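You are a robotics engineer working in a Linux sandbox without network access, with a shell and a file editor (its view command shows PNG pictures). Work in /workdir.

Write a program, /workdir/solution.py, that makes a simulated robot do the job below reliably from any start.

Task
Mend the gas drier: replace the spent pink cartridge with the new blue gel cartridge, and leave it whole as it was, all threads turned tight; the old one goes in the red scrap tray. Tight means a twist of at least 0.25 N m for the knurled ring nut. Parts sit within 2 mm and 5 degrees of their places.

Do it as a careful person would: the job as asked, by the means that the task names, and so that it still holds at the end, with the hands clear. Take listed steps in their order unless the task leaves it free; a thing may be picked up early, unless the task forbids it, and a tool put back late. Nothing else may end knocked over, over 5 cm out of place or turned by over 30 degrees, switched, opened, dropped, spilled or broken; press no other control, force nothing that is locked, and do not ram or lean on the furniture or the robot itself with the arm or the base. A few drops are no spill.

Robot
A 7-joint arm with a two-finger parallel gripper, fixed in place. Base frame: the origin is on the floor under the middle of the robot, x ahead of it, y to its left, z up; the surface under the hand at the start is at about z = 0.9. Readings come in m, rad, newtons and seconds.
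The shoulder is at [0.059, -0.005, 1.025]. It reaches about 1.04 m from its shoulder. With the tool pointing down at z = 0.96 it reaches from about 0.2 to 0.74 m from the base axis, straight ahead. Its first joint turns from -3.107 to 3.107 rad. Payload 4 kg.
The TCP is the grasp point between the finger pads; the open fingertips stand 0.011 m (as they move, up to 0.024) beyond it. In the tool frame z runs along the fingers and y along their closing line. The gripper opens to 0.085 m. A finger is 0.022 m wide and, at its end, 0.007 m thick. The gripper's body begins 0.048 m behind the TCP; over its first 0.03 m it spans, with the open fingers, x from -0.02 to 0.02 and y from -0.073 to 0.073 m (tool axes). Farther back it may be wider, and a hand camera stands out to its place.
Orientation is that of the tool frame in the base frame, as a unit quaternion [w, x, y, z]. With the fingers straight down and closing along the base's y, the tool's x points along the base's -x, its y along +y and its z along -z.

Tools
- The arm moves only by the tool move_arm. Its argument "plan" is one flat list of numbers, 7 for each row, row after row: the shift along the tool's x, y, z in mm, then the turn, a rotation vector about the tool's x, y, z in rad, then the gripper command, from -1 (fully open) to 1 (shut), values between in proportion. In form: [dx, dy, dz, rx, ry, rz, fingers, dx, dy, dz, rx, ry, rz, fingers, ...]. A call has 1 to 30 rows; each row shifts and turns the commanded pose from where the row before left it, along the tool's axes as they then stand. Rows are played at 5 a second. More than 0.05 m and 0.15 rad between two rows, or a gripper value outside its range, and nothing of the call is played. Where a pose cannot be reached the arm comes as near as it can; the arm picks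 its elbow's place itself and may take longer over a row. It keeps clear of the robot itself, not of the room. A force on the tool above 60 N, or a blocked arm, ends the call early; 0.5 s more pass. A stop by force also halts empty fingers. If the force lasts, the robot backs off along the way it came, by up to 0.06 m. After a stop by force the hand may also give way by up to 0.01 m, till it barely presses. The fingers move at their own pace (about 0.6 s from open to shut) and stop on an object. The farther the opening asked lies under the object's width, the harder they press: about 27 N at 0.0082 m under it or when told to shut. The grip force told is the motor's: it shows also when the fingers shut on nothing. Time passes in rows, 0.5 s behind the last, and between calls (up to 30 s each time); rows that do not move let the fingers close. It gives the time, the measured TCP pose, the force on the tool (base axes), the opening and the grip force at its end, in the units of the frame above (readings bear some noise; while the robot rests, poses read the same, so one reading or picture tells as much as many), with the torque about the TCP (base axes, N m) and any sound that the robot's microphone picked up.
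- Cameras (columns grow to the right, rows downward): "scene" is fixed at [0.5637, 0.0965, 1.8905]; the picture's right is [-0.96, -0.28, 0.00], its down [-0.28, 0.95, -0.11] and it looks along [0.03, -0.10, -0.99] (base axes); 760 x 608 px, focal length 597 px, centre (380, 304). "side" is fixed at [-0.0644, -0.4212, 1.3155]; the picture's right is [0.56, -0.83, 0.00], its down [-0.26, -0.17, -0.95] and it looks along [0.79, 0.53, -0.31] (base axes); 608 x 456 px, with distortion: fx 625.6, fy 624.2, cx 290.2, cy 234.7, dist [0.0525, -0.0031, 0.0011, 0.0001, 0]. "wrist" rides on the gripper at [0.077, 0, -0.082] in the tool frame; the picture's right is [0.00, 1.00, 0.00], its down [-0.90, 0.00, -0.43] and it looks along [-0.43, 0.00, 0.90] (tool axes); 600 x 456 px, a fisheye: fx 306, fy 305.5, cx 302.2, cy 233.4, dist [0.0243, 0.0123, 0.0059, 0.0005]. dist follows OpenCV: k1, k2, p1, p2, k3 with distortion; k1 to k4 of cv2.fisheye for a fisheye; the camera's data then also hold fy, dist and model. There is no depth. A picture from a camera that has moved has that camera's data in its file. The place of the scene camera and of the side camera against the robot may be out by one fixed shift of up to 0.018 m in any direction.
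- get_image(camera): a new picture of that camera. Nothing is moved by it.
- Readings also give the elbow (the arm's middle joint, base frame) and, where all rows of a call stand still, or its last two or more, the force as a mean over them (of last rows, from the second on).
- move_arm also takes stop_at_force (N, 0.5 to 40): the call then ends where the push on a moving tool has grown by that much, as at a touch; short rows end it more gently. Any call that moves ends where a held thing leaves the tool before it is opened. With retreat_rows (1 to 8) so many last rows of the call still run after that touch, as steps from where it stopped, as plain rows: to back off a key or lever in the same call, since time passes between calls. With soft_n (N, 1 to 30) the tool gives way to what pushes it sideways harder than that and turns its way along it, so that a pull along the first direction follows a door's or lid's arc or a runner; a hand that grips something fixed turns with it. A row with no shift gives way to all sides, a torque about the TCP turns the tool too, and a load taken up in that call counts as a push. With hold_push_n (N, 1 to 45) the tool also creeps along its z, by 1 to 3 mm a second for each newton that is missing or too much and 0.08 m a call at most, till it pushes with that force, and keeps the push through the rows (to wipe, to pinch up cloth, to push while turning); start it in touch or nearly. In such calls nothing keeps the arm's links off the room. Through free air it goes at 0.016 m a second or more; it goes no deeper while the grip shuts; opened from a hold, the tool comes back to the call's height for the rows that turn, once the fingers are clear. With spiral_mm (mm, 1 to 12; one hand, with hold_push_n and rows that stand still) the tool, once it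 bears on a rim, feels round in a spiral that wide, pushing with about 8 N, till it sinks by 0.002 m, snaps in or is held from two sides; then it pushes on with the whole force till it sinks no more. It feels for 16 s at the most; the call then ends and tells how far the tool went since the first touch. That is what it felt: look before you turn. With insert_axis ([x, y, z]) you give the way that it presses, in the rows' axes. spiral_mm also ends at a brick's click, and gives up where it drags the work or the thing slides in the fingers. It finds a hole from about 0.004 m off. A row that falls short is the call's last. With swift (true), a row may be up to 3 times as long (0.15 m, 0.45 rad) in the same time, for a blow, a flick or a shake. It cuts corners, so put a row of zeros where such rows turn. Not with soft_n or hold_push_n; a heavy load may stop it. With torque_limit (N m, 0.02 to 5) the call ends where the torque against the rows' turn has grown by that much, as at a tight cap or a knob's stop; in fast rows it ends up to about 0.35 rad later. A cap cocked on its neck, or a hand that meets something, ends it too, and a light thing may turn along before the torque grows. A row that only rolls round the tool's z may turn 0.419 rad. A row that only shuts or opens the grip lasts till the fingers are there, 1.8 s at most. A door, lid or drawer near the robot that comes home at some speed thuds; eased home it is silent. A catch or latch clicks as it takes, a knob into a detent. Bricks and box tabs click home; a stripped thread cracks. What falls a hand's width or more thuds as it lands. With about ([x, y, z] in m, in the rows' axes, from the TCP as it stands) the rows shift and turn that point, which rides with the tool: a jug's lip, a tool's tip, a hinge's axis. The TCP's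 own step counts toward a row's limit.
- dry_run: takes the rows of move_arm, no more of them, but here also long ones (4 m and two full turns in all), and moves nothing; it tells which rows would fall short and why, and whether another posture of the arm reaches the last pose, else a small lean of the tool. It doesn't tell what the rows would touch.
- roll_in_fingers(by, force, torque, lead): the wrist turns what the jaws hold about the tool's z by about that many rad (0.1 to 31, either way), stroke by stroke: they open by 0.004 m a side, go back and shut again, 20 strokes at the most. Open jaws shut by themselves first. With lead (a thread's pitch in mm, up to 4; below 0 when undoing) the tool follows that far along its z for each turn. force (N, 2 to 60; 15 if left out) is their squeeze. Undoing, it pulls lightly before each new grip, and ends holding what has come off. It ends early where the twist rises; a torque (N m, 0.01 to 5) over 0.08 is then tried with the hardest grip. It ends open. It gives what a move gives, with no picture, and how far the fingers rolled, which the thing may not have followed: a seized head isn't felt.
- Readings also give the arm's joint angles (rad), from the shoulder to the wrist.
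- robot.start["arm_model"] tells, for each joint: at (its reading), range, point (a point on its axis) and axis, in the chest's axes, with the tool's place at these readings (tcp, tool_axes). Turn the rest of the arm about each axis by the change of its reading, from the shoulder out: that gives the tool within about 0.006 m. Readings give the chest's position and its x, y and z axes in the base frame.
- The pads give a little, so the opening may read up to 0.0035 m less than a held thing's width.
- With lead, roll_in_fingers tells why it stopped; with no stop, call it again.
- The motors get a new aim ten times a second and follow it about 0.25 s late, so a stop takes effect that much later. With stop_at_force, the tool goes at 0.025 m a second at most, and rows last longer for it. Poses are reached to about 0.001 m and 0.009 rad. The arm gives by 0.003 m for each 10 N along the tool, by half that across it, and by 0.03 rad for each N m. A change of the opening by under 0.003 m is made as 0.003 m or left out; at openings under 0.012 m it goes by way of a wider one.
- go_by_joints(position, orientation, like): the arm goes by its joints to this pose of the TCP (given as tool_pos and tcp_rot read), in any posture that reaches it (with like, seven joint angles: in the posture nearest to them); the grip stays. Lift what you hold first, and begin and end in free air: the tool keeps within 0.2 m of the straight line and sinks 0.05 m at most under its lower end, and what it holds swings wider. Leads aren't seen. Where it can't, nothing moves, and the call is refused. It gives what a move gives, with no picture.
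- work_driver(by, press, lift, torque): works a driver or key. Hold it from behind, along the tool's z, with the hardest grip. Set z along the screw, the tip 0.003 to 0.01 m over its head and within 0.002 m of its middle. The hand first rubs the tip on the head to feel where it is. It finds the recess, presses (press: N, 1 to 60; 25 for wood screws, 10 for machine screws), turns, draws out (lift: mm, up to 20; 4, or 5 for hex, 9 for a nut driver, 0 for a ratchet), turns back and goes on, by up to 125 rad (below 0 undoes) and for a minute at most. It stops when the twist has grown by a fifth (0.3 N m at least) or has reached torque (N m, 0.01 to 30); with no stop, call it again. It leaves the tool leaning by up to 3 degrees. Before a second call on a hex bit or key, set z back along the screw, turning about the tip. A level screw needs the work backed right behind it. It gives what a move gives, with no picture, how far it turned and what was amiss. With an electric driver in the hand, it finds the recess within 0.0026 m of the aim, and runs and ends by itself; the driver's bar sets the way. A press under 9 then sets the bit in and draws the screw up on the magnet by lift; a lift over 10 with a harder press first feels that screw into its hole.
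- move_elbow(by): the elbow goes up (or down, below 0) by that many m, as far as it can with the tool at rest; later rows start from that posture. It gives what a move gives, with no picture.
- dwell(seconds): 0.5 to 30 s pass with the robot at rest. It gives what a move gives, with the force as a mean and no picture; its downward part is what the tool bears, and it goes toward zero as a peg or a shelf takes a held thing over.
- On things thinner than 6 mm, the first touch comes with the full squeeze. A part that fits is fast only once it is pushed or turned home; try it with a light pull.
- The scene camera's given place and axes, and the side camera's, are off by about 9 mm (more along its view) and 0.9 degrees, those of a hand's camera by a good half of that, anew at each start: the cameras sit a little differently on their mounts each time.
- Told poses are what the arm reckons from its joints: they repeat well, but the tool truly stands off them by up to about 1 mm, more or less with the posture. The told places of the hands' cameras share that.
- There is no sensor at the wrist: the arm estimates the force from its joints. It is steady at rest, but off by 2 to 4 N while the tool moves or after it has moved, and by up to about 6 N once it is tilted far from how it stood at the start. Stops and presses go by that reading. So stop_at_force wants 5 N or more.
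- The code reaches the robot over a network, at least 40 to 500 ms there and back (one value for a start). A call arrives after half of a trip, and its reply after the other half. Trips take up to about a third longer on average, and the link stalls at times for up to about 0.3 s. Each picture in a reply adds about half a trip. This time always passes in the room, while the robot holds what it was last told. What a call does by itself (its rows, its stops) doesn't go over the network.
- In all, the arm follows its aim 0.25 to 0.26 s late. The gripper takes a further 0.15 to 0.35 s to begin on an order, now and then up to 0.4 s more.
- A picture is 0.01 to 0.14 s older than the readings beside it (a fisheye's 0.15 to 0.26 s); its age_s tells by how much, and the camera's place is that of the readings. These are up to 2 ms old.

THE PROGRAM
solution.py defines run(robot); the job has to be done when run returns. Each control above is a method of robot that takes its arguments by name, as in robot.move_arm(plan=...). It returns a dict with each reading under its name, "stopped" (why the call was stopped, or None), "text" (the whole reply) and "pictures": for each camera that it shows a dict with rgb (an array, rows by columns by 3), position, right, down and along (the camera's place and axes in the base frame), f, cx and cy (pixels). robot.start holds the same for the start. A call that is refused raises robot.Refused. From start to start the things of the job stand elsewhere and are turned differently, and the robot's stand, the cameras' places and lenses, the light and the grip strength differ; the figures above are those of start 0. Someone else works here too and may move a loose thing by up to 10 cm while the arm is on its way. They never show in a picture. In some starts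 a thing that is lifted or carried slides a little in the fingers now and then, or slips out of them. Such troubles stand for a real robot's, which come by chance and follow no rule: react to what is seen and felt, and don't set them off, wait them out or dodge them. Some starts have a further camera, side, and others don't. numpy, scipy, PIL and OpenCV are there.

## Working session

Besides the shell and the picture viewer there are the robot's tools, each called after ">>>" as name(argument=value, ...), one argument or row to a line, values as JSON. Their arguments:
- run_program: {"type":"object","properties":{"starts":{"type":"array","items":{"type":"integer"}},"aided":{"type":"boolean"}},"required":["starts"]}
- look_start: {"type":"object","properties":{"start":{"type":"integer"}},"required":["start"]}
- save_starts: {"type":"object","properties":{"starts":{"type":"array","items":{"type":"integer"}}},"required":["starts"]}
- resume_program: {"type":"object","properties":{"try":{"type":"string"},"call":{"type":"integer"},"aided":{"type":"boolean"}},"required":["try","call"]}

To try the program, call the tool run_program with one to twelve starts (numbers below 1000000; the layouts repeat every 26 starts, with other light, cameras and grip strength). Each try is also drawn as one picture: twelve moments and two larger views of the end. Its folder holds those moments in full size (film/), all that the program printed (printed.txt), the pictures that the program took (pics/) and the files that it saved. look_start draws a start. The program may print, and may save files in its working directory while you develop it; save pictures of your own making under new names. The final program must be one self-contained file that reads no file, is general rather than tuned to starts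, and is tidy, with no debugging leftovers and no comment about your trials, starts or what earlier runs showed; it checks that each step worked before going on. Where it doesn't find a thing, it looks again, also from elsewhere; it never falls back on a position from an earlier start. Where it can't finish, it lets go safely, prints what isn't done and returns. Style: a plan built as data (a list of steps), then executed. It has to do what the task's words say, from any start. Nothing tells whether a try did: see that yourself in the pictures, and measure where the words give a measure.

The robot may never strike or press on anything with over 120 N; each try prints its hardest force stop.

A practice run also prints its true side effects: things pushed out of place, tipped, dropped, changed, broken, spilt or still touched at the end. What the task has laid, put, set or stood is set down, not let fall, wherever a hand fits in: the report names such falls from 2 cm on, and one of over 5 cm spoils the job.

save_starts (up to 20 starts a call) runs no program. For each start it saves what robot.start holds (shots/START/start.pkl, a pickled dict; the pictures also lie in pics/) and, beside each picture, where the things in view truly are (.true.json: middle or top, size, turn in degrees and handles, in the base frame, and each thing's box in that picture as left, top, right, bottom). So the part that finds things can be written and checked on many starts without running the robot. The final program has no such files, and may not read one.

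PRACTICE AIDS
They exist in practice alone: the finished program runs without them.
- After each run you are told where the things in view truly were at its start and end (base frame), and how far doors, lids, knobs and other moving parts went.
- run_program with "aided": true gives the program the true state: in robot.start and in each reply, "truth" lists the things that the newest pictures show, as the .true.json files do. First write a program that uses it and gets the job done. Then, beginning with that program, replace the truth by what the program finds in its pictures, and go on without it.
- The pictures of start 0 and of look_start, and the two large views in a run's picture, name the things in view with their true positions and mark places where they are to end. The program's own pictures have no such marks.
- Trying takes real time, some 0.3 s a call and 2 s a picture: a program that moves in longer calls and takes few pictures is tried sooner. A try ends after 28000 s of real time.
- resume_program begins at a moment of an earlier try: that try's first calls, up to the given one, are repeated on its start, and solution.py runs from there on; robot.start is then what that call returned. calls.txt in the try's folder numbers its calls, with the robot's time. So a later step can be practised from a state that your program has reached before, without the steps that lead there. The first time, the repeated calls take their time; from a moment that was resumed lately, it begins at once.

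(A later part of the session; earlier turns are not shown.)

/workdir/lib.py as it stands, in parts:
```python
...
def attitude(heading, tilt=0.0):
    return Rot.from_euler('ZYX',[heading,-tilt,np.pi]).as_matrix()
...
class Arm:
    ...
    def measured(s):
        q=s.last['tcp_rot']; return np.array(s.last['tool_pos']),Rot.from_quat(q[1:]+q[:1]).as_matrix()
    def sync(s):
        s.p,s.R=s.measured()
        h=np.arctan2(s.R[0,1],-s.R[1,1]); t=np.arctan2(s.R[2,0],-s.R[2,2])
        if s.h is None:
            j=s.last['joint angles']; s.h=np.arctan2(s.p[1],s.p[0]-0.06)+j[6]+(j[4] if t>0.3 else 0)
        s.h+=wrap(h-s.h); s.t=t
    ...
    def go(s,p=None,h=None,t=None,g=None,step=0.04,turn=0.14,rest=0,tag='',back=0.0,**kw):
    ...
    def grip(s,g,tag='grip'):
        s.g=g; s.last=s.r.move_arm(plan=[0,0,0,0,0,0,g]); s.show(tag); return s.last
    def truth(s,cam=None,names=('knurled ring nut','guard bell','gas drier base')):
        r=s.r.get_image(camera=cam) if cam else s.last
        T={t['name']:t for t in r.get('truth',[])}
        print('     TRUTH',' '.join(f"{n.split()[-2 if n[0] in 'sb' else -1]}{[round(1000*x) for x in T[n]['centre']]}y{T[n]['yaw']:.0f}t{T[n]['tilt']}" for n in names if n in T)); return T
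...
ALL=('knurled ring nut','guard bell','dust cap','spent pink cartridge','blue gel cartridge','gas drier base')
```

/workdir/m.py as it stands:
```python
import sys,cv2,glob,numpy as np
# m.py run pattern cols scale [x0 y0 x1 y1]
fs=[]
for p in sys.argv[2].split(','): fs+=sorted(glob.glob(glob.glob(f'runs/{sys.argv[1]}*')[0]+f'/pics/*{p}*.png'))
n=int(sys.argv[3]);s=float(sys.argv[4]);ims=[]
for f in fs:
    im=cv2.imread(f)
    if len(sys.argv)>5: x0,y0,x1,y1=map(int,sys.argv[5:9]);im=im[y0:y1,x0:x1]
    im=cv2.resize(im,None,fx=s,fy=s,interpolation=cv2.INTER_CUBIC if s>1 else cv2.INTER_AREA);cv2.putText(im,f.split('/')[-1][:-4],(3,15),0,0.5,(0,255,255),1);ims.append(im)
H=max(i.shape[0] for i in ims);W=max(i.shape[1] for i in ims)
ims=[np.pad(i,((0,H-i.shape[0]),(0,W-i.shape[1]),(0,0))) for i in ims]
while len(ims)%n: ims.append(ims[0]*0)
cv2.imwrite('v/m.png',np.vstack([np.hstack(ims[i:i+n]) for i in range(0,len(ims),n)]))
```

```bash
cd /workdir; cat runs/008*/printed.txt | sed -E "s/er=\[[^]]*\]//; s/nut\[.*bell[^c]*//" | cut -c1-180|head -36; python3 m.py 008 _side,_wrist 4 0.82; tail -2 runs/008*/calls.txt
```

```text
           t=257.9 p=[0.4506 0.1196 1.0897] e=[ 0.6 -0.4 -0.3]  h=-90 F=[0.7, -0.8, 1.4] T=[0.25, 0.07, 0.11] o=0.0353 g=27.2 
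           t=259.4 p=[0.4512 0.1191 0.9393] e=[ 1.2 -0.9 -0.7]  h=-90 F=[0.0, 0.6, 2.1] T=[-0.03, 0.06, 0.04] o=0.0353 g=26.3 
set        t=262.4 p=[0.4509 0.1192 0.9232] e=[0. 0. 0.]  h=-90 F=[0.7, 0.4, 0.3] T=[0.05, 0.19, 0.16] o=0.0353 g=26.8 stopped in row 12: the force on the tool changed by as much a
     TRUTH cap[451, 120, 910]y-89t1 pink[590, -16, 978]y-89t0 gel[553, -290, 942]y-1t0 base[590, 4, 926]y-89t0
grip       t=263.7 p=[0.451  0.1191 0.9232] e=[ 0.1 -0.1  0. ]  h=-90 F=[1.0, 0.2, -0.1] T=[0.08, 0.23, 0.18] o=0.0644 g=0.0 mean force: [0.93, 0.3, -0.08]
           t=264.7 p=[0.4499 0.1201 1.0003] e=[-0.1  0.1  0.3]  h=-90 F=[1.7, 1.1, 1.6] T=[-0.08, 0.35, -0.07] o=0.0644 g=0.0 
     TRUTH cap[451, 119, 909]y-89t0 pink[590, -16, 978]y-89t0 gel[553, -290, 942]y-1t0 base[590, 4, 926]y-89t0
           t=266.7 p=[0.4495 0.1215 1.0891] e=[-0.5  1.5 -0.9]  h=-90 F=[1.5, 1.9, -0.1] T=[-0.27, 0.28, 0.0] o=0.0644 g=0.1 
           t=269.0 p=[ 0.5892 -0.0143  1.0915] e=[-0.8  1.7  1.5]  h=-90 F=[-0.3, 2.3, 1.9] T=[-0.32, -0.04, 0.03] o=0.0644 g=0.1 
           t=270.2 p=[ 0.5889 -0.014   1.0112] e=[-1.1  2.   1.2]  h=-90 F=[0.6, 0.5, 0.8] T=[0.0, 0.07, 0.13] o=0.0644 g=0.0 
grip       t=272.3 p=[ 0.5894 -0.015   1.0107] e=[-0.6  1.   0.7]  h=-90 F=[1.0, 0.8, 0.1] T=[-0.07, 0.22, 0.07] o=0.03 g=27.2 mean force: [0.92, 0.67, 0.06]
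pull       t=273.8 p=[ 0.5893 -0.0155  1.0121] e=[-0.7  0.5  0.1]  h=-90 F=[0.6, 0.5, -1.0] T=[-0.07, 0.15, 0.02] o=0.03 g=26.2 mean force: [0.73, 0.65, -0.98]
     TRUTH cap[451, 119, 909]y-89t0 pink[589, -17, 980]y-89t0 gel[553, -290, 942]y-1t0 base[590, 4, 926]y-89t0
pull       t=275.4 p=[ 0.5893 -0.0151  1.0152] e=[-0.7  0.9  0.2]  h=-90 F=[1.8, 0.2, -0.5] T=[0.03, 0.33, 0.06] o=0.03 g=27.1 mean force: [1.94, 0.14, -0.48]
     TRUTH cap[451, 119, 909]y-89t0 pink[589, -17, 983]y-89t0 gel[553, -290, 942]y-1t0 base[590, 4, 926]y-89t0
pull       t=277.2 p=[ 0.5895 -0.0152  1.0196] e=[-0.5  0.8 -0.4]  h=-90 F=[1.2, 1.2, -0.8] T=[-0.04, 0.2, -0.16] o=0.03 g=26.3 mean force: [1.07, 1.36, -0.78]
     TRUTH cap[451, 119, 909]y-89t0 pink[589, -17, 987]y-89t0 gel[553, -290, 942]y-1t0 base[590, 4, 926]y-89t0
pull       t=279.5 p=[ 0.5893 -0.0155  1.0306] e=[-0.7  0.5  0.6]  h=-90 F=[2.2, 0.5, 0.4] T=[-0.07, 0.36, -0.07] o=0.03 g=27.0 mean force: [2.14, 0.59, 0.53]
     TRUTH cap[451, 119, 909]y-89t0 pink[589, -17, 999]y-89t0 gel[553, -290, 942]y-1t0 base[590, 4, 926]y-89t0
           t=283.3 p=[ 0.5892 -0.0157  1.0906] e=[-0.8  0.3  0.6]  h=-90 F=[1.1, 0.1, 1.1] T=[-0.07, 0.27, -0.08] o=0.03 g=26.5 mean force: [1.12, 0.26, 1.13]
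     TRUTH cap[451, 119, 909]y-89t0 pink[589, -17, 1058]y-89t0 gel[553, -290, 942]y-1t0 base[590, 4, 926]y-89t0
           t=285.7 p=[0.6524 0.2238 1.0892] e=[0. 0. 0.]  h=-90 F=[1.2, 1.1, -0.9] T=[-0.04, 0.11, 0.02] o=0.03 g=26.6 out of reach, approached as far as the arm can: row 7 (row 7:
           t=287.1 p=[0.6584 0.2417 1.0006] e=[ 0.4 -0.3  0.6]  h=-90 F=[0.3, 1.0, 0.4] T=[-0.15, 0.02, 0.01] o=0.03 g=26.6 
     TRUTH cap[451, 119, 909]y-89t0 pink[658, 240, 968]y-89t0 gel[553, -290, 942]y-1t0 base[590, 4, 926]y-89t0
set        t=290.8 p=[0.6587 0.2421 0.9787] e=[0. 0. 0.]  h=-90 F=[0.6, 1.1, 0.0] T=[-0.07, 0.21, 0.07] o=0.03 g=27.0 stopped in row 15: the force on the tool changed by as much as
     TRUTH cap[451, 119, 909]y-89t0 pink[658, 241, 947]y-89t0 gel[553, -290, 942]y-1t0 base[590, 4, 926]y-89t0
grip       t=291.9 p=[0.6587 0.2421 0.9786] e=[ 0.   0.  -0.1]  h=-90 F=[0.9, 0.9, -0.3] T=[-0.06, 0.21, 0.07] o=0.0637 g=0.2 mean force: [0.76, 0.93, -0.14]
           t=294.4 p=[0.6565 0.2418 1.077 ] e=[0. 0. 0.]  h=-90 F=[-0.2, 1.4, 0.7] T=[-0.34, 0.1, -0.09] o=0.0637 g=0.0 out of reach, approached as far as the arm can: row 3 (row 3
     TRUTH cap[451, 119, 909]y-89t0 pink[659, 240, 946]y-89t0 gel[553, -290, 942]y-1t0 base[590, 4, 926]y-89t0
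           t=296.9 p=[ 0.588  -0.0166  1.0895] e=[-2.  -0.6 -0.5]  h=-90 F=[1.7, 2.1, -1.3] T=[-0.25, 0.32, 0.04] o=0.0637 g=0.1 
     TRUTH cap[451, 119, 909]y-89t0 pink[659, 240, 946]y-89t0 gel[553, -290, 942]y-1t0 base[590, 4, 926]y-89t0
           t=298.2 p=[ 0.5884 -0.0152  1.0001] e=[-1.6  0.8  0.1]  h=-90 F=[0.1, 1.8, 0.7] T=[-0.22, 0.02, 0.01] o=0.0637 g=0.0 
     TRUTH cap[451, 119, 909]y-89t0 pink[659, 240, 946]y-89t0 gel[553, -290, 942]y-1t0 base[590, 4, 926]y-89t0
     TRUTH cap[451, 119, 909]y-89t0 pink[659, 240, 946]y-89t0 gel[553, -290, 942]y-1t0 base[590, 4, 926]y-89t0
           t=299.5 p=[ 0.5884 -0.0157  1.0897] e=[-1.6  0.3 -0.3]  h=-90 F=[0.5, 0.4, 0.4] T=[0.01, 0.05, 0.01] o=0.0637 g=0.2 
           t=302.2 p=[ 0.5512 -0.289   1.0913] e=[-1.8  1.   1.3]  h=-90 F=[0.5, 1.8, 0.0] T=[-0.19, 0.09, -0.05] o=0.0637 g=0.0 
204 317.5 s move_arm
205 317.5 s get_image
```

View /workdir/v/m.png

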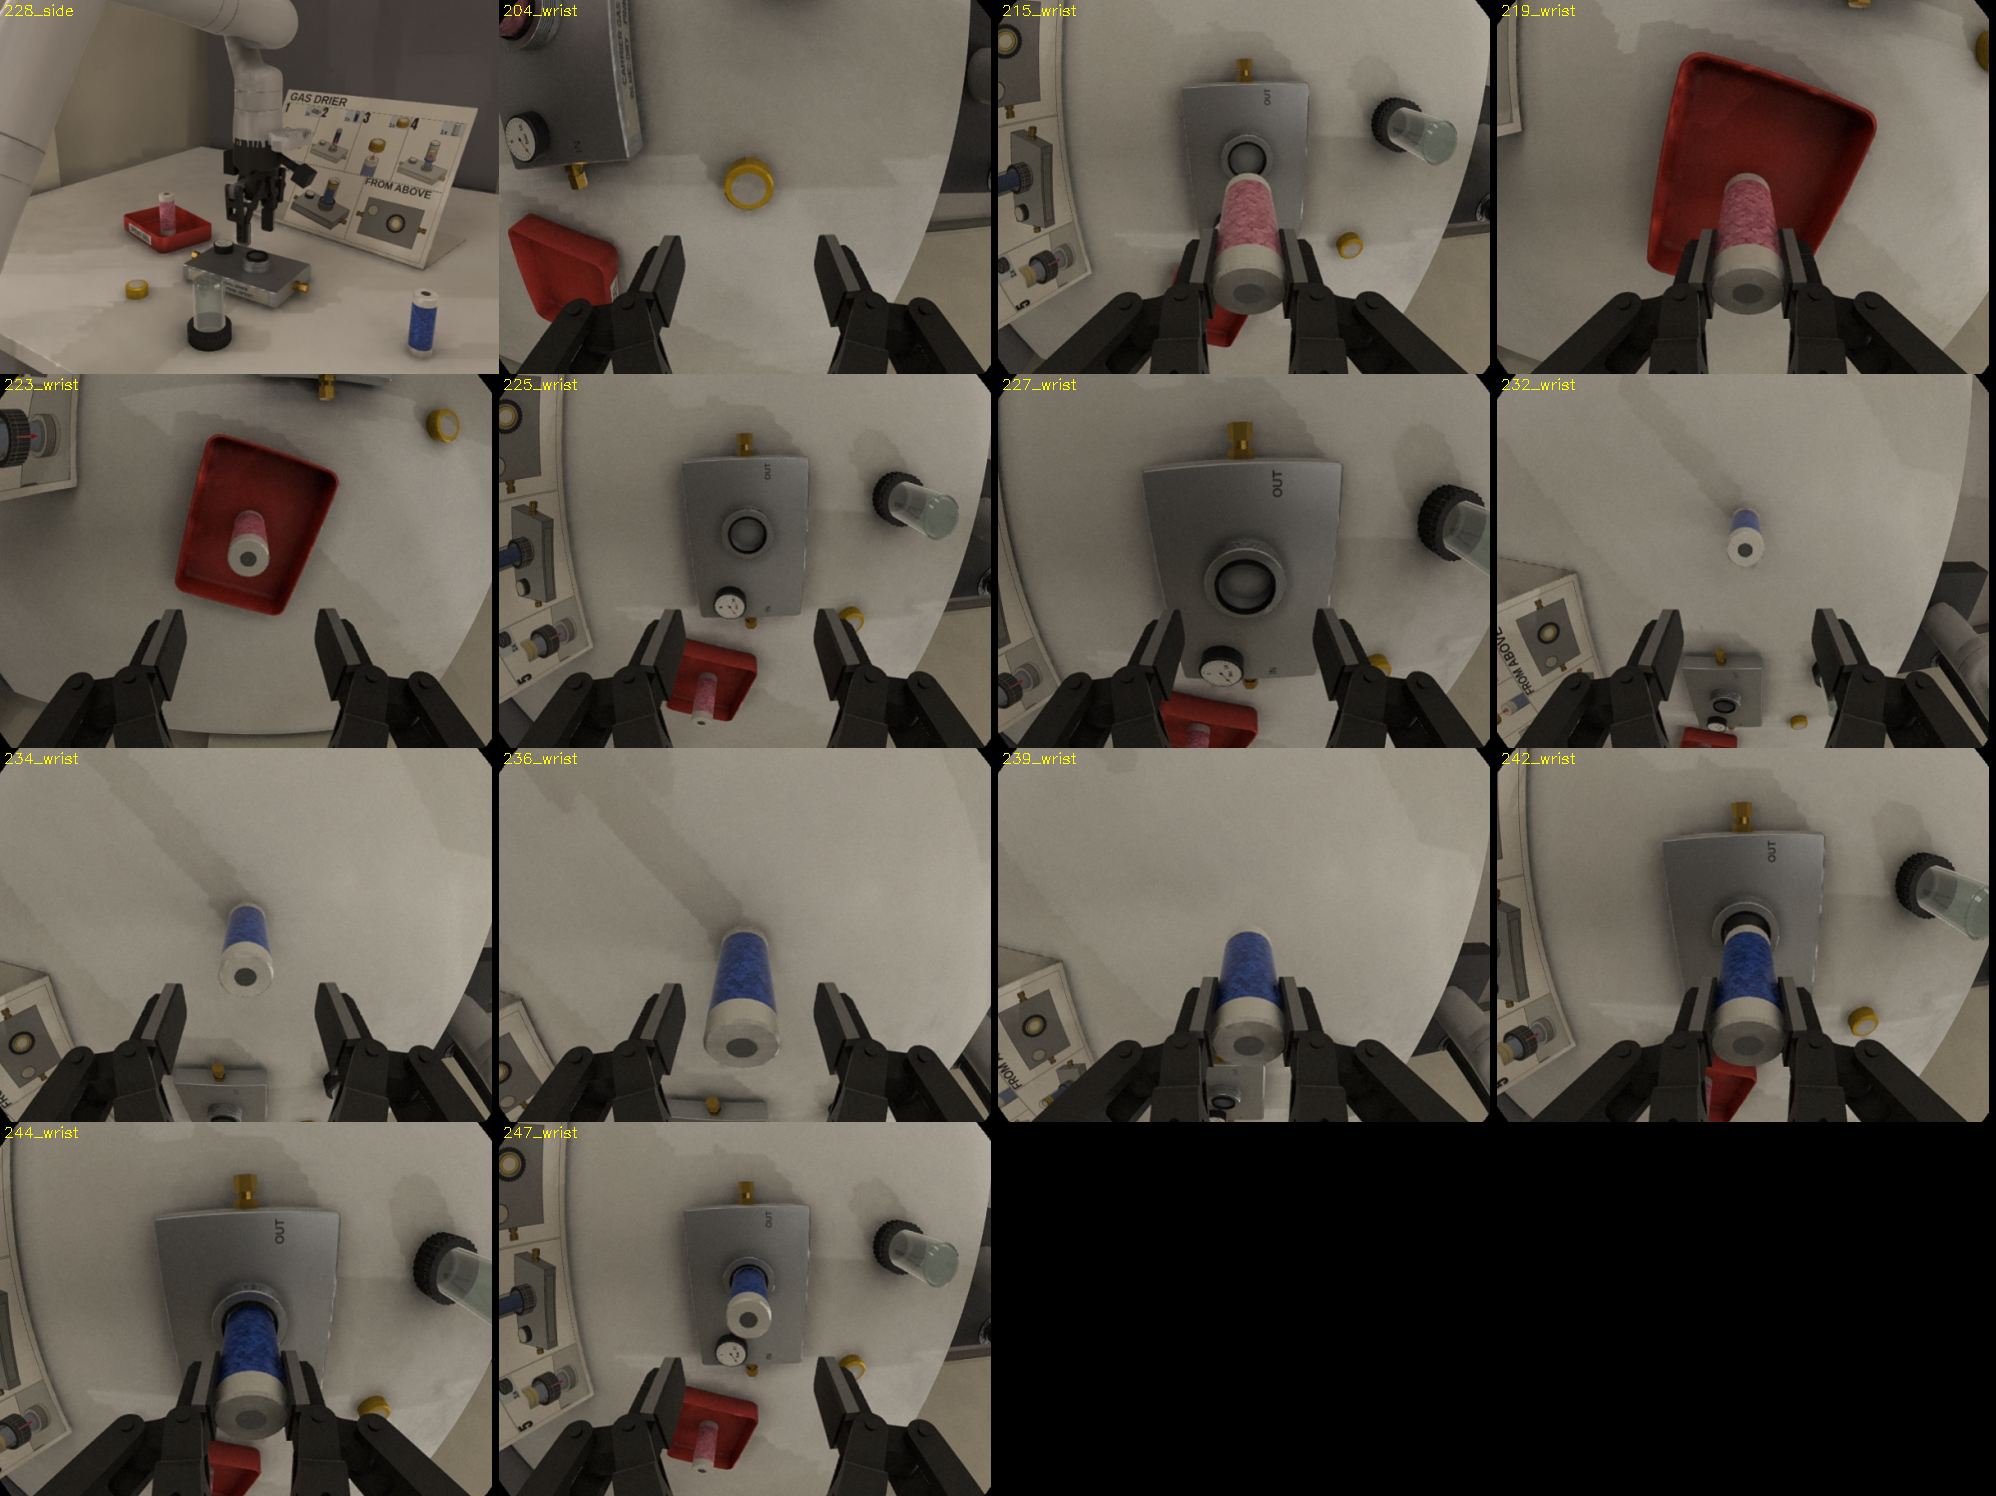

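```bash
cd /workdir; cat > solution.py <<'EOF'
import sys; sys.path.insert(0,'/workdir')
from lib import *
def run(robot):
    c=np.array([0.590,-0.016,0])
    Z=lambda z,c=c: np.array([c[0],c[1],z])
    a=Arm(robot); t25=np.radians(25); h=-0.5
    P=np.array([0.451,0.119,0])
    a.go(Z(1.09,P),h,t25,g=-0.5);a.truth('wrist',ALL);a.go(Z(0.96,P));a.truth('wrist',ALL);a.go(Z(0.927,P)+[-0.006,0.003,0],step=0.004,stop_at_force=6,tag='down'); a.truth('wrist',ALL)
    a.grip(1);T=a.truth(None,ALL); off=a.measured()[0]-np.array(T['dust cap']['centre']);print('off',off)
    a.go(Z(1.06,P));a.go(Z(1.04)+off);a.truth('wrist',ALL)
    a.go(Z(1.01)+off,step=0.002,stop_at_force=6,tag='capon');a.truth('wrist',ALL)
    a.grip(-0.5);a.go(Z(1.09));a.truth('wrist',ALL)
    P=np.array([0.42,-0.049,0])
    a.go(Z(1.09,P),-0.9);a.truth('wrist',ALL);a.go(Z(1.02,P),g=-0.8);a.truth('wrist',ALL);a.go(Z(0.97,P),step=0.005,stop_at_force=6);a.grip(1);a.truth('wrist',ALL)
    a.go(Z(1.125,P),step=0.02);a.go(Z(1.125),step=0.02);a.truth('wrist',ALL);a.truth('side',ALL)
    a.go(Z(1.05),step=0.004,stop_at_force=6,tag='bell1');a.truth('wrist',ALL)
    a.go(Z(1.005),step=0.002,stop_at_force=6,tag='bell2');a.truth('wrist',ALL)
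    a.grip(-1);a.go(Z(1.09));a.truth('wrist',ALL)
    th=np.radians(52); B=0.005
    az=np.arctan2(c[1],c[0]-0.06); h0=az-np.radians(95); h1=az-np.radians(35)
    at=lambda h,z: np.array([c[0],c[1],z])-B*attitude(h,th)[:,2]
    a.go(at(h1,1.08),h1,th);a.sync()
    z=0.958
    a.go(at(h1,z),h1,th,step=0.01)
    for k in range(21):
        a.grip(1)
        z-=0.00033
        r=a.go(at(h0,z),h0,th,back=B,tag='turn',turn=0.14 if k<16 else 0.05,torque_limit=0.5,rest=2); a.truth()
        if r['stopped']: break
        a.grip(-0.7)
        a.p=a.p+0.5*(a.measured()[0]-a.p)
        a.go(at(h1,z),h1,th,back=B,tag='back')
    a.truth('side',ALL)
EOF
```

```text
(no output)
```

>>> resume_program(
  try="008_start0",
  call=204,
  aided=true,
)

```text
start 0: the program ran to its end; ended at 532 s after 114 calls; force stops 0; side effects: gd nut is still touched; picture: runs/009_start0/film.png
truly, at the start (base frame, m): gas drier base middle [0.588, 0.004, 0.926], turned -90.0 degrees; blue gel cartridge middle [0.553, -0.29, 0.942], turned -1.0 degrees; dust cap middle [0.588, -0.016, 1.02], turned -90.0 degrees; guard bell middle [0.588, -0.016, 0.993], turned -90.0 degrees; knurled ring nut middle [0.588, -0.016, 0.948], turned -90.0 degrees; spent pink cartridge middle [0.588, -0.016, 0.978], turned -90.0 degrees; scrap top [0.658, 0.242, 0.904], turned -108.0 degrees
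truly, at the end (base frame, m): gas drier base middle [0.59, 0.006, 0.926], turned -89.0 degrees; blue gel cartridge middle [0.59, -0.014, 0.978], turned -1.0 degrees; dust cap middle [0.591, -0.014, 1.02], turned -89.0 degrees; guard bell middle [0.591, -0.014, 0.993], turned -89.0 degrees; knurled ring nut middle [0.591, -0.014, 0.948], turned -59.0 degrees; spent pink cartridge middle [0.659, 0.24, 0.946], turned -89.0 degrees; scrap top [0.658, 0.242, 0.904], turned -108.0 degrees; red scrap tray middle [0.658, 0.242, 0.917], turned -108.0 degrees; leaflet middle [0.916, -0.036, 1.033], turned -99.0 degrees
.0] T=[-0.46, 0.17, -0.24] o=0.0723 g=0.1 mean force: [0.98, 1.69, -1.91]
back       t=506.8 p=[ 0.5917 -0.0086  0.9545] e=[ 4.9  5.  -1. ] er=[0.002 0.007 0.001] h=-37 F=[1.4, -1.1, -0.6] T=[0.09, 0.07, -0.01] o=0.0719 g=0.0 
grip       t=508.4 p=[ 0.5892 -0.013   0.955 ] e=[ 2.4  0.6 -0.5] er=[-0.004  0.005 -0.007] h=-37 F=[-2.7, -4.8, 0.1] T=[-0.12, 0.36, -0.16] o=0.0578 g=26.9 mean force: [-1.64, -3.82, 0.13]
turn       t=513.6 p=[ 0.5908 -0.0124  0.9548] e=[ 0.3 -0.3 -0.3] er=[-0.001  0.009 -0.005] h=-97 F=[-5.6, -4.8, -0.5] T=[-0.07, 0.2, -0.39] o=0.0578 g=26.4 mean force: [-5.97, -5.13, -0.44]
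     TRUTH nut[591, -14, 948]y7t0 bell[591, -14, 993]y-89t0 base[590, 6, 926]y-89t0
grip       t=515.2 p=[ 0.5908 -0.0124  0.9548] e=[ 0.3 -0.3 -0.3] er=[-0.001  0.009 -0.005] h=-97 F=[1.8, 0.8, -0.7] T=[-0.1, 0.02, -0.29] o=0.0729 g=0.0 mean force: [1.82, 0.78, -0.8]
back       t=517.4 p=[ 0.5914 -0.0079  0.9541] e=[ 4.6  5.7 -1. ] er=[0.    0.003 0.002] h=-37 F=[3.2, -1.8, -1.4] T=[0.19, 0.08, -0.1] o=0.0729 g=0.1 
grip       t=519.0 p=[ 0.5888 -0.0128  0.9554] e=[2.  0.8 0.3] er=[-0.003  0.005 -0.009] h=-37 F=[-5.2, -3.5, 3.1] T=[-0.2, 0.19, -0.34] o=0.0581 g=26.3 mean force: [-2.72, -2.79, 1.6]
turn       t=524.3 p=[ 0.5908 -0.012   0.9553] e=[0.3 0.1 0.5] er=[ 0.002  0.006 -0.   ] h=-97 F=[-7.8, -5.6, 1.3] T=[-0.05, 0.29, -0.01] o=0.0581 g=27.1 mean force: [-6.03, -4.95, 1.18]
     TRUTH nut[591, -14, 948]y-49t0 bell[591, -14, 993]y-89t0 base[590, 6, 926]y-89t0
grip       t=525.9 p=[ 0.5908 -0.012   0.9553] e=[0.3 0.1 0.5] er=[ 0.     0.007 -0.001] h=-97 F=[1.9, 0.8, -1.0] T=[-0.21, 0.19, -0.22] o=0.0719 g=0.1 mean force: [1.85, 0.8, -0.85]
back       t=528.1 p=[ 0.5917 -0.0077  0.9546] e=[ 4.9  5.9 -0.2] er=[-0.001  0.003  0.004] h=-37 F=[0.5, -0.3, -1.0] T=[0.06, -0.07, -0.07] o=0.0719 g=0.0 
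grip       t=529.7 p=[ 0.5886 -0.0122  0.9544] e=[ 1.8  1.4 -0.4] er=[-0.006  0.004 -0.003] h=-37 F=[-5.8, -4.1, 0.8] T=[-0.19, 0.14, -0.24] o=0.0571 g=26.6 mean force: [-4.08, -3.27, 0.44]
turn       t=531.6 p=[ 0.5891 -0.0122  0.9547] e=[0. 0. 0.] er=[0. 0. 0.] h=-49 F=[-0.3, -0.9, 0.2] T=[0.35, 0.07, 0.05] o=0.0571 g=26.7 stopped in row 5: the torque grew by the amount asked; the commanded pose is now the measured one
     TRUTH nut[591, -14, 948]y-59t0 bell[591, -14, 993]y-89t0 base[590, 6, 926]y-89t0
     TRUTH nut[591, -14, 948]y-59t0 bell[591, -14, 993]y-89t0 cap[591, -14, 1020]y-89t0 pink[659, 240, 946]y-89t0 gel[590, -14, 978]y-1t0 base[590, 6, 926]y-89t0
```

```bash
cd /workdir; cat runs/009*/printed.txt | grep -vE "^back|^grip" | sed -E "s/er=\[[^]]*\]//; s/pink\[[^g]*//; s/ mean force.*//" | cut -c1-190; python3 m.py 009 _side,_wrist 4 0.82; tail -2 runs/009*/calls.txt
```

```text
           t=319.8 p=[0.4509 0.1189 1.0909] e=[-0.1 -0.1  0.9]  h=-29 F=[1.6, 0.6, 0.7] T=[0.06, 0.31, -0.08] o=0.0637 g=0.2 
     TRUTH nut[420, -49, 912]y-45t0 bell[420, -49, 945]y-89t0 cap[451, 119, 909]y-89t0 gel[590, -16, 978]y-1t0 base[590, 4, 926]y-89t0
           t=321.3 p=[0.4504 0.12   0.9599] e=[-0.6  1.  -0.1]  h=-29 F=[-0.1, 1.3, -0.9] T=[-0.1, -0.04, 0.0] o=0.0637 g=0.1 
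     TRUTH nut[420, -49, 912]y-45t0 bell[420, -49, 945]y-89t0 cap[451, 119, 909]y-89t0 gel[590, -16, 978]y-1t0 base[590, 4, 926]y-89t0
down       t=323.8 p=[0.4455 0.1224 0.9281] e=[0.5 0.4 1.1]  h=-29 F=[0.1, 0.4, 0.5] T=[0.01, 0.1, -0.02] o=0.0637 g=0.1 
     TRUTH nut[420, -49, 912]y-45t0 bell[420, -49, 945]y-89t0 cap[451, 119, 909]y-89t0 gel[590, -16, 978]y-1t0 base[590, 4, 926]y-89t0
     TRUTH nut[420, -49, 912]y-45t0 bell[420, -49, 945]y-89t0 cap[451, 120, 909]y-89t0 gel[590, -16, 978]y-1t0 base[590, 4, 926]y-89t0
off [-0.0055  0.0024  0.0191]
           t=327.2 p=[0.4516 0.1196 1.0611] e=[0.6 0.6 1.1]  h=-29 F=[0.8, -0.1, -0.3] T=[-0.03, 0.16, -0.05] o=0.0347 g=26.5 
           t=329.5 p=[ 0.5851 -0.0119  1.0591] e=[0.6 1.7 0. ]  h=-29 F=[1.0, -1.4, -0.2] T=[0.21, 0.12, -0.02] o=0.0347 g=27.2 
     TRUTH nut[420, -49, 912]y-45t0 bell[420, -49, 945]y-89t0 cap[591, -15, 1040]y-88t0 gel[590, -16, 978]y-1t0 base[590, 4, 926]y-89t0
capon      t=332.9 p=[ 0.5855 -0.013   1.039 ] e=[0. 0. 0.]  h=-29 F=[0.0, -0.3, 0.4] T=[0.08, 0.04, 0.03] o=0.0347 g=27.0 stopped in row 14: the force on the tool changed by as much as was 
     TRUTH nut[420, -49, 912]y-45t0 bell[420, -49, 945]y-89t0 cap[591, -15, 1020]y-88t1 gel[590, -16, 979]y-1t1 base[590, 4, 926]y-89t0
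           t=335.9 p=[ 0.59   -0.0159  1.0895] e=[ 0.   0.1 -0.5]  h=-29 F=[0.7, -0.6, -1.2] T=[0.12, 0.06, -0.05] o=0.064 g=0.2 
     TRUTH nut[420, -49, 912]y-45t0 bell[420, -49, 945]y-89t0 cap[590, -16, 1020]y-88t0 gel[590, -16, 978]y-1t0 base[590, 4, 926]y-89t0
           t=337.6 p=[ 0.4187 -0.0493  1.0899] e=[-1.3 -0.3 -0.1]  h=-52 F=[1.0, -1.2, 0.1] T=[0.29, 0.14, -0.17] o=0.064 g=0.1 
     TRUTH nut[420, -49, 912]y-45t0 bell[420, -49, 945]y-89t0 cap[590, -16, 1020]y-88t0 gel[590, -16, 978]y-1t0 base[590, 4, 926]y-89t0
           t=338.8 p=[ 0.4198 -0.0486  1.0203] e=[-0.2  0.4  0.3]  h=-52 F=[1.4, 0.2, 1.6] T=[0.13, 0.23, 0.01] o=0.0769 g=0.0 
     TRUTH nut[420, -49, 912]y-45t0 bell[420, -49, 945]y-89t0 cap[590, -16, 1020]y-88t0 gel[590, -16, 978]y-1t0 base[590, 4, 926]y-89t0
           t=341.7 p=[ 0.4199 -0.0491  0.9705] e=[-0.1 -0.1  0.5]  h=-52 F=[1.9, 0.6, 0.3] T=[0.04, 0.18, -0.14] o=0.0769 g=0.1 
     TRUTH nut[420, -49, 912]y-45t0 bell[420, -49, 945]y-89t0 cap[590, -16, 1020]y-88t0 gel[590, -16, 978]y-1t0 base[590, 4, 926]y-89t0
           t=346.2 p=[ 0.4198 -0.0487  1.1254] e=[-0.2  0.3  0.4]  h=-52 F=[0.9, 0.5, -0.1] T=[0.02, 0.14, -0.19] o=0.0416 g=26.4 
           t=348.6 p=[ 0.5907 -0.0163  1.125 ] e=[ 0.7 -0.3  0. ]  h=-52 F=[1.6, 0.8, 0.0] T=[-0.06, 0.27, -0.07] o=0.0416 g=26.4 
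     TRUTH nut[592, -17, 1054]y-45t0 bell[591, -17, 1099]y-89t0 cap[590, -16, 1020]y-88t0 gel[590, -16, 978]y-1t0 base[590, 4, 926]y-89t0
     TRUTH nut[591, -17, 1055]y-45t0 bell[591, -17, 1100]y-89t0 cap[590, -16, 1020]y-88t0 gel[590, -16, 978]y-1t0 base[590, 4, 926]y-89t0
bell1      t=353.1 p=[ 0.5898 -0.0158  1.0496] e=[-0.2  0.2 -0.4]  h=-52 F=[1.1, 0.7, -0.9] T=[0.06, 0.07, -0.08] o=0.0416 g=26.4 
     TRUTH nut[591, -16, 979]y-45t0 bell[590, -16, 1024]y-89t0 cap[590, -16, 1020]y-89t0 gel[590, -16, 978]y-1t0 base[590, 4, 926]y-89t0
bell2      t=357.6 p=[ 0.59   -0.016   1.0185] e=[0. 0. 0.]  h=-51 F=[-0.1, 0.2, 0.6] T=[0.0, 0.03, -0.01] o=0.0416 g=26.2 stopped in row 19: the force on the tool changed by as much as was 
     TRUTH nut[590, -16, 954]y-45t0 bell[591, -17, 993]y-89t0 cap[590, -16, 1020]y-89t0 gel[590, -16, 978]y-1t0 base[589, 4, 926]y-89t0
           t=360.0 p=[ 0.5894 -0.0158  1.0903] e=[-0.6  0.2  0.3]  h=-51 F=[0.9, 0.7, -1.1] T=[-0.04, 0.17, -0.17] o=0.0848 g=0.1 
     TRUTH nut[590, -16, 954]y-45t0 bell[591, -17, 993]y-89t0 cap[590, -16, 1020]y-89t0 gel[590, -16, 978]y-1t0 base[589, 4, 926]y-89t0
           t=361.5 p=[ 0.587  -0.0134  1.0835] e=[0.2 0.2 0.4]  h=-37 F=[1.2, -1.2, -0.6] T=[0.1, 0.15, -0.16] o=0.0848 g=0.0 
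           t=364.7 p=[ 0.5866 -0.0142  0.96  ] e=[-0.2 -0.6 -1.1]  h=-37 F=[0.9, -0.5, -0.5] T=[0.03, 0.08, 0.0] o=0.0848 g=0.0 
turn       t=369.1 p=[ 0.5902 -0.0126  0.9604] e=[-0.3 -0.5 -0.3]  h=-97 F=[1.0, 1.9, -2.2] T=[-0.52, 0.21, -0.29] o=0.0578 g=26.7
     TRUTH nut[590, -16, 954]y-105t0 bell[590, -17, 993]y-89t0 base[589, 4, 926]y-89t0
turn       t=376.7 p=[ 0.5898 -0.0125  0.9599] e=[-0.7 -0.4 -0.5]  h=-97 F=[-3.0, 1.1, -0.9] T=[-0.45, -0.09, -0.12] o=0.0584 g=26.8
     TRUTH nut[590, -16, 953]y-164t0 bell[590, -17, 993]y-89t0 base[589, 4, 926]y-89t0
turn       t=384.2 p=[ 0.5899 -0.0131  0.9597] e=[-0.6 -1.  -0.4]  h=-97 F=[-3.6, 0.1, -0.7] T=[-0.19, 0.01, -0.29] o=0.0578 g=26.7
     TRUTH nut[589, -16, 953]y137t0 bell[590, -16, 993]y-89t0 base[589, 4, 926]y-89t0
turn       t=392.3 p=[ 0.5898 -0.0134  0.959 ] e=[-0.7 -1.3 -0.8]  h=-97 F=[-2.0, -1.5, -0.7] T=[-0.11, 0.01, -0.34] o=0.0581 g=26.9
     TRUTH nut[589, -16, 953]y78t0 bell[590, -16, 993]y-89t0 base[589, 4, 926]y-89t0
turn       t=400.1 p=[ 0.5898 -0.0135  0.959 ] e=[-0.7 -1.4 -0.4]  h=-97 F=[-4.6, 0.3, 2.2] T=[-0.23, 0.11, -0.13] o=0.0581 g=26.3
     TRUTH nut[589, -16, 952]y19t0 bell[590, -16, 993]y-89t0 base[589, 4, 926]y-89t0
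turn       t=408.0 p=[ 0.5896 -0.0133  0.9584] e=[-0.9 -1.2 -0.7]  h=-97 F=[-5.2, -0.9, -0.6] T=[-0.38, -0.08, -0.09] o=0.0571 g=27.0
     TRUTH nut[589, -16, 952]y-40t0 bell[590, -16, 993]y-89t0 base[589, 4, 926]y-89t0
turn       t=416.3 p=[ 0.5898 -0.0137  0.9585] e=[-0.7 -1.6 -0.3]  h=-97 F=[-6.5, 0.1, 1.3] T=[-0.26, 0.1, -0.12] o=0.0581 g=26.8
     TRUTH nut[589, -16, 952]y-98t0 bell[590, -16, 993]y-89t0 base[589, 4, 926]y-89t0
turn       t=425.1 p=[ 0.5895 -0.0146  0.9581] e=[-1.  -2.5 -0.3]  h=-97 F=[-4.4, -2.1, 3.5] T=[0.04, 0.36, -0.37] o=0.0571 g=26.7
     TRUTH nut[589, -16, 951]y-156t0 bell[590, -16, 993]y-89t0 base[589, 4, 926]y-89t0
turn       t=433.4 p=[ 0.5897 -0.0136  0.957 ] e=[-0.8 -1.5 -1.1]  h=-97 F=[-6.1, -2.6, -0.3] T=[-0.18, 0.2, -0.25] o=0.0581 g=27.3
     TRUTH nut[589, -16, 951]y146t0 bell[590, -16, 993]y-89t0 base[589, 4, 926]y-89t0
turn       t=441.6 p=[ 0.5895 -0.0145  0.9579] e=[-1.  -2.4  0.1]  h=-97 F=[-7.6, -2.1, 1.8] T=[-0.15, 0.31, -0.33] o=0.0578 g=26.9
     TRUTH nut[589, -16, 951]y90t0 bell[590, -16, 993]y-89t0 base[589, 4, 926]y-89t0
turn       t=449.8 p=[ 0.5896 -0.014   0.9573] e=[-0.9 -1.9 -0.1]  h=-97 F=[-8.4, -4.2, 1.7] T=[-0.33, 0.16, -0.28] o=0.0581 g=26.6
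     TRUTH nut[589, -16, 950]y34t0 bell[590, -16, 993]y-89t0 base[589, 4, 926]y-89t0
turn       t=458.2 p=[ 0.5899 -0.0142  0.9569] e=[-0.6 -2.1 -0.2]  h=-97 F=[-9.8, -4.4, 1.2] T=[-0.29, 0.19, -0.11] o=0.0571 g=27.4
     TRUTH nut[590, -15, 950]y-19t0 bell[590, -16, 993]y-89t0 base[590, 5, 926]y-89t0
turn       t=466.5 p=[ 0.5906 -0.0129  0.9569] e=[ 0.1 -0.8  0.1]  h=-97 F=[-8.5, -4.6, 1.3] T=[-0.23, 0.15, -0.18] o=0.0584 g=26.6
     TRUTH nut[590, -15, 950]y-74t0 bell[591, -15, 993]y-89t0 base[590, 5, 926]y-89t0
turn       t=474.7 p=[ 0.5908 -0.0127  0.9564] e=[ 0.3 -0.6 -0.1]  h=-97 F=[-7.8, -5.4, 3.0] T=[-0.01, 0.16, -0.16] o=0.0571 g=26.2
     TRUTH nut[591, -14, 950]y-129t0 bell[591, -15, 993]y-89t0 base[590, 6, 926]y-89t0
turn       t=482.8 p=[ 0.591  -0.0127  0.9558] e=[ 0.5 -0.6 -0.3]  h=-97 F=[-10.0, -2.4, 2.5] T=[-0.15, 0.16, -0.12] o=0.0581 g=26.4
     TRUTH nut[591, -14, 949]y175t0 bell[591, -15, 993]y-89t0 base[590, 6, 926]y-89t0
turn       t=491.0 p=[ 0.5911 -0.0123  0.955 ] e=[ 0.6 -0.2 -0.8]  h=-97 F=[-7.5, -4.9, 0.3] T=[-0.16, 0.06, 0.03] o=0.0578 g=26.5
     TRUTH nut[591, -14, 949]y119t0 bell[591, -14, 993]y-89t0 base[590, 6, 926]y-89t0
turn       t=503.0 p=[ 0.5908 -0.0126  0.9547] e=[ 0.3 -0.5 -0.8]  h=-97 F=[-9.0, -4.2, -0.8] T=[-0.32, 0.01, -0.22] o=0.0581 g=26.8
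     TRUTH nut[591, -14, 949]y62t0 bell[591, -14, 993]y-89t0 base[590, 6, 926]y-89t0
turn       t=513.6 p=[ 0.5908 -0.0124  0.9548] e=[ 0.3 -0.3 -0.3]  h=-97 F=[-5.6, -4.8, -0.5] T=[-0.07, 0.2, -0.39] o=0.0578 g=26.4
     TRUTH nut[591, -14, 948]y7t0 bell[591, -14, 993]y-89t0 base[590, 6, 926]y-89t0
turn       t=524.3 p=[ 0.5908 -0.012   0.9553] e=[0.3 0.1 0.5]  h=-97 F=[-7.8, -5.6, 1.3] T=[-0.05, 0.29, -0.01] o=0.0581 g=27.1
     TRUTH nut[591, -14, 948]y-49t0 bell[591, -14, 993]y-89t0 base[590, 6, 926]y-89t0
turn       t=531.6 p=[ 0.5891 -0.0122  0.9547] e=[0. 0. 0.]  h=-49 F=[-0.3, -0.9, 0.2] T=[0.35, 0.07, 0.05] o=0.0571 g=26.7 stopped in row 5: the torque grew by the amount asked; the command
     TRUTH nut[591, -14, 948]y-59t0 bell[591, -14, 993]y-89t0 base[590, 6, 926]y-89t0
     TRUTH nut[591, -14, 948]y-59t0 bell[591, -14, 993]y-89t0 cap[591, -14, 1020]y-89t0 gel[590, -14, 978]y-1t0 base[590, 6, 926]y-89t0
317 531.6 s move_arm
318 531.6 s get_image
```

View /workdir/v/m.png

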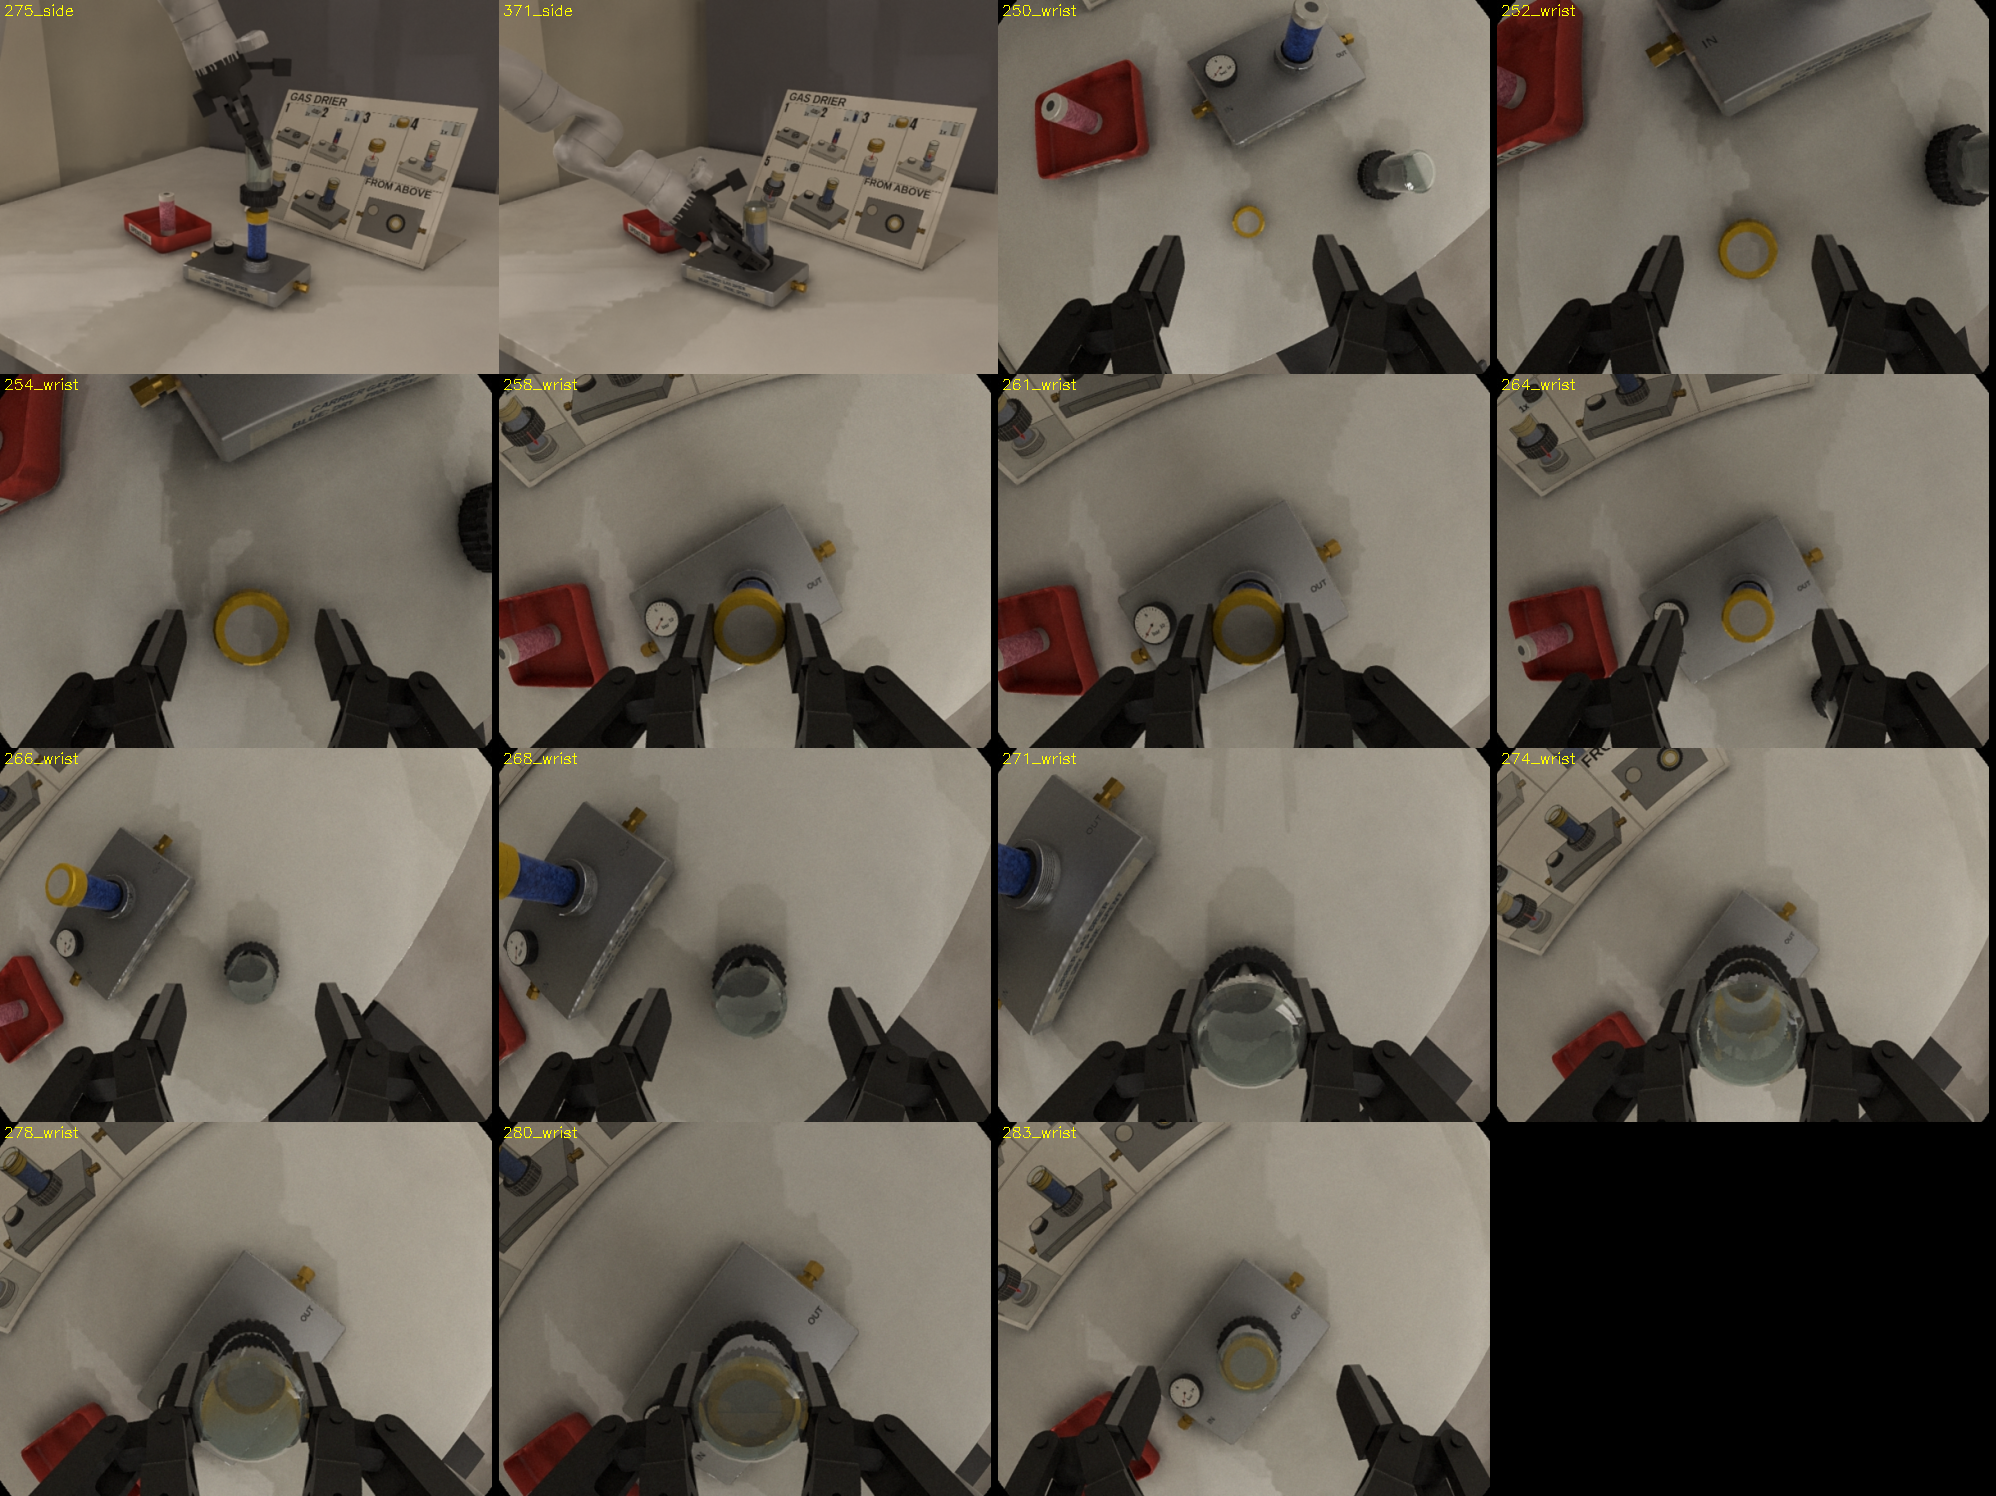

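```bash
cd /workdir; cat > solution.py <<'EOF'
import sys; sys.path.insert(0,'/workdir')
from lib import *
def run(robot):
    a=Arm(robot);B=0.005
    c=a.p+B*a.R[:,2]; th=a.t
    at=lambda h: c-B*attitude(h,th)[:,2]
    h=a.h
    a.go(rest=3);a.truth()
    for k in range(10):
        h-=np.radians(1.5)
        a.go(at(h),h,th,back=B,tag='turn',rest=3); a.truth()
    a.grip(-0.7);a.go(rest=3);a.truth()
    a.grip(1)
    for k in range(12):
        h+=np.radians(1.5)
        a.go(at(h),h,th,back=B,tag='undo',rest=3); a.truth()
    print(a.last['text'])
EOF
```

```text
(no output)
```

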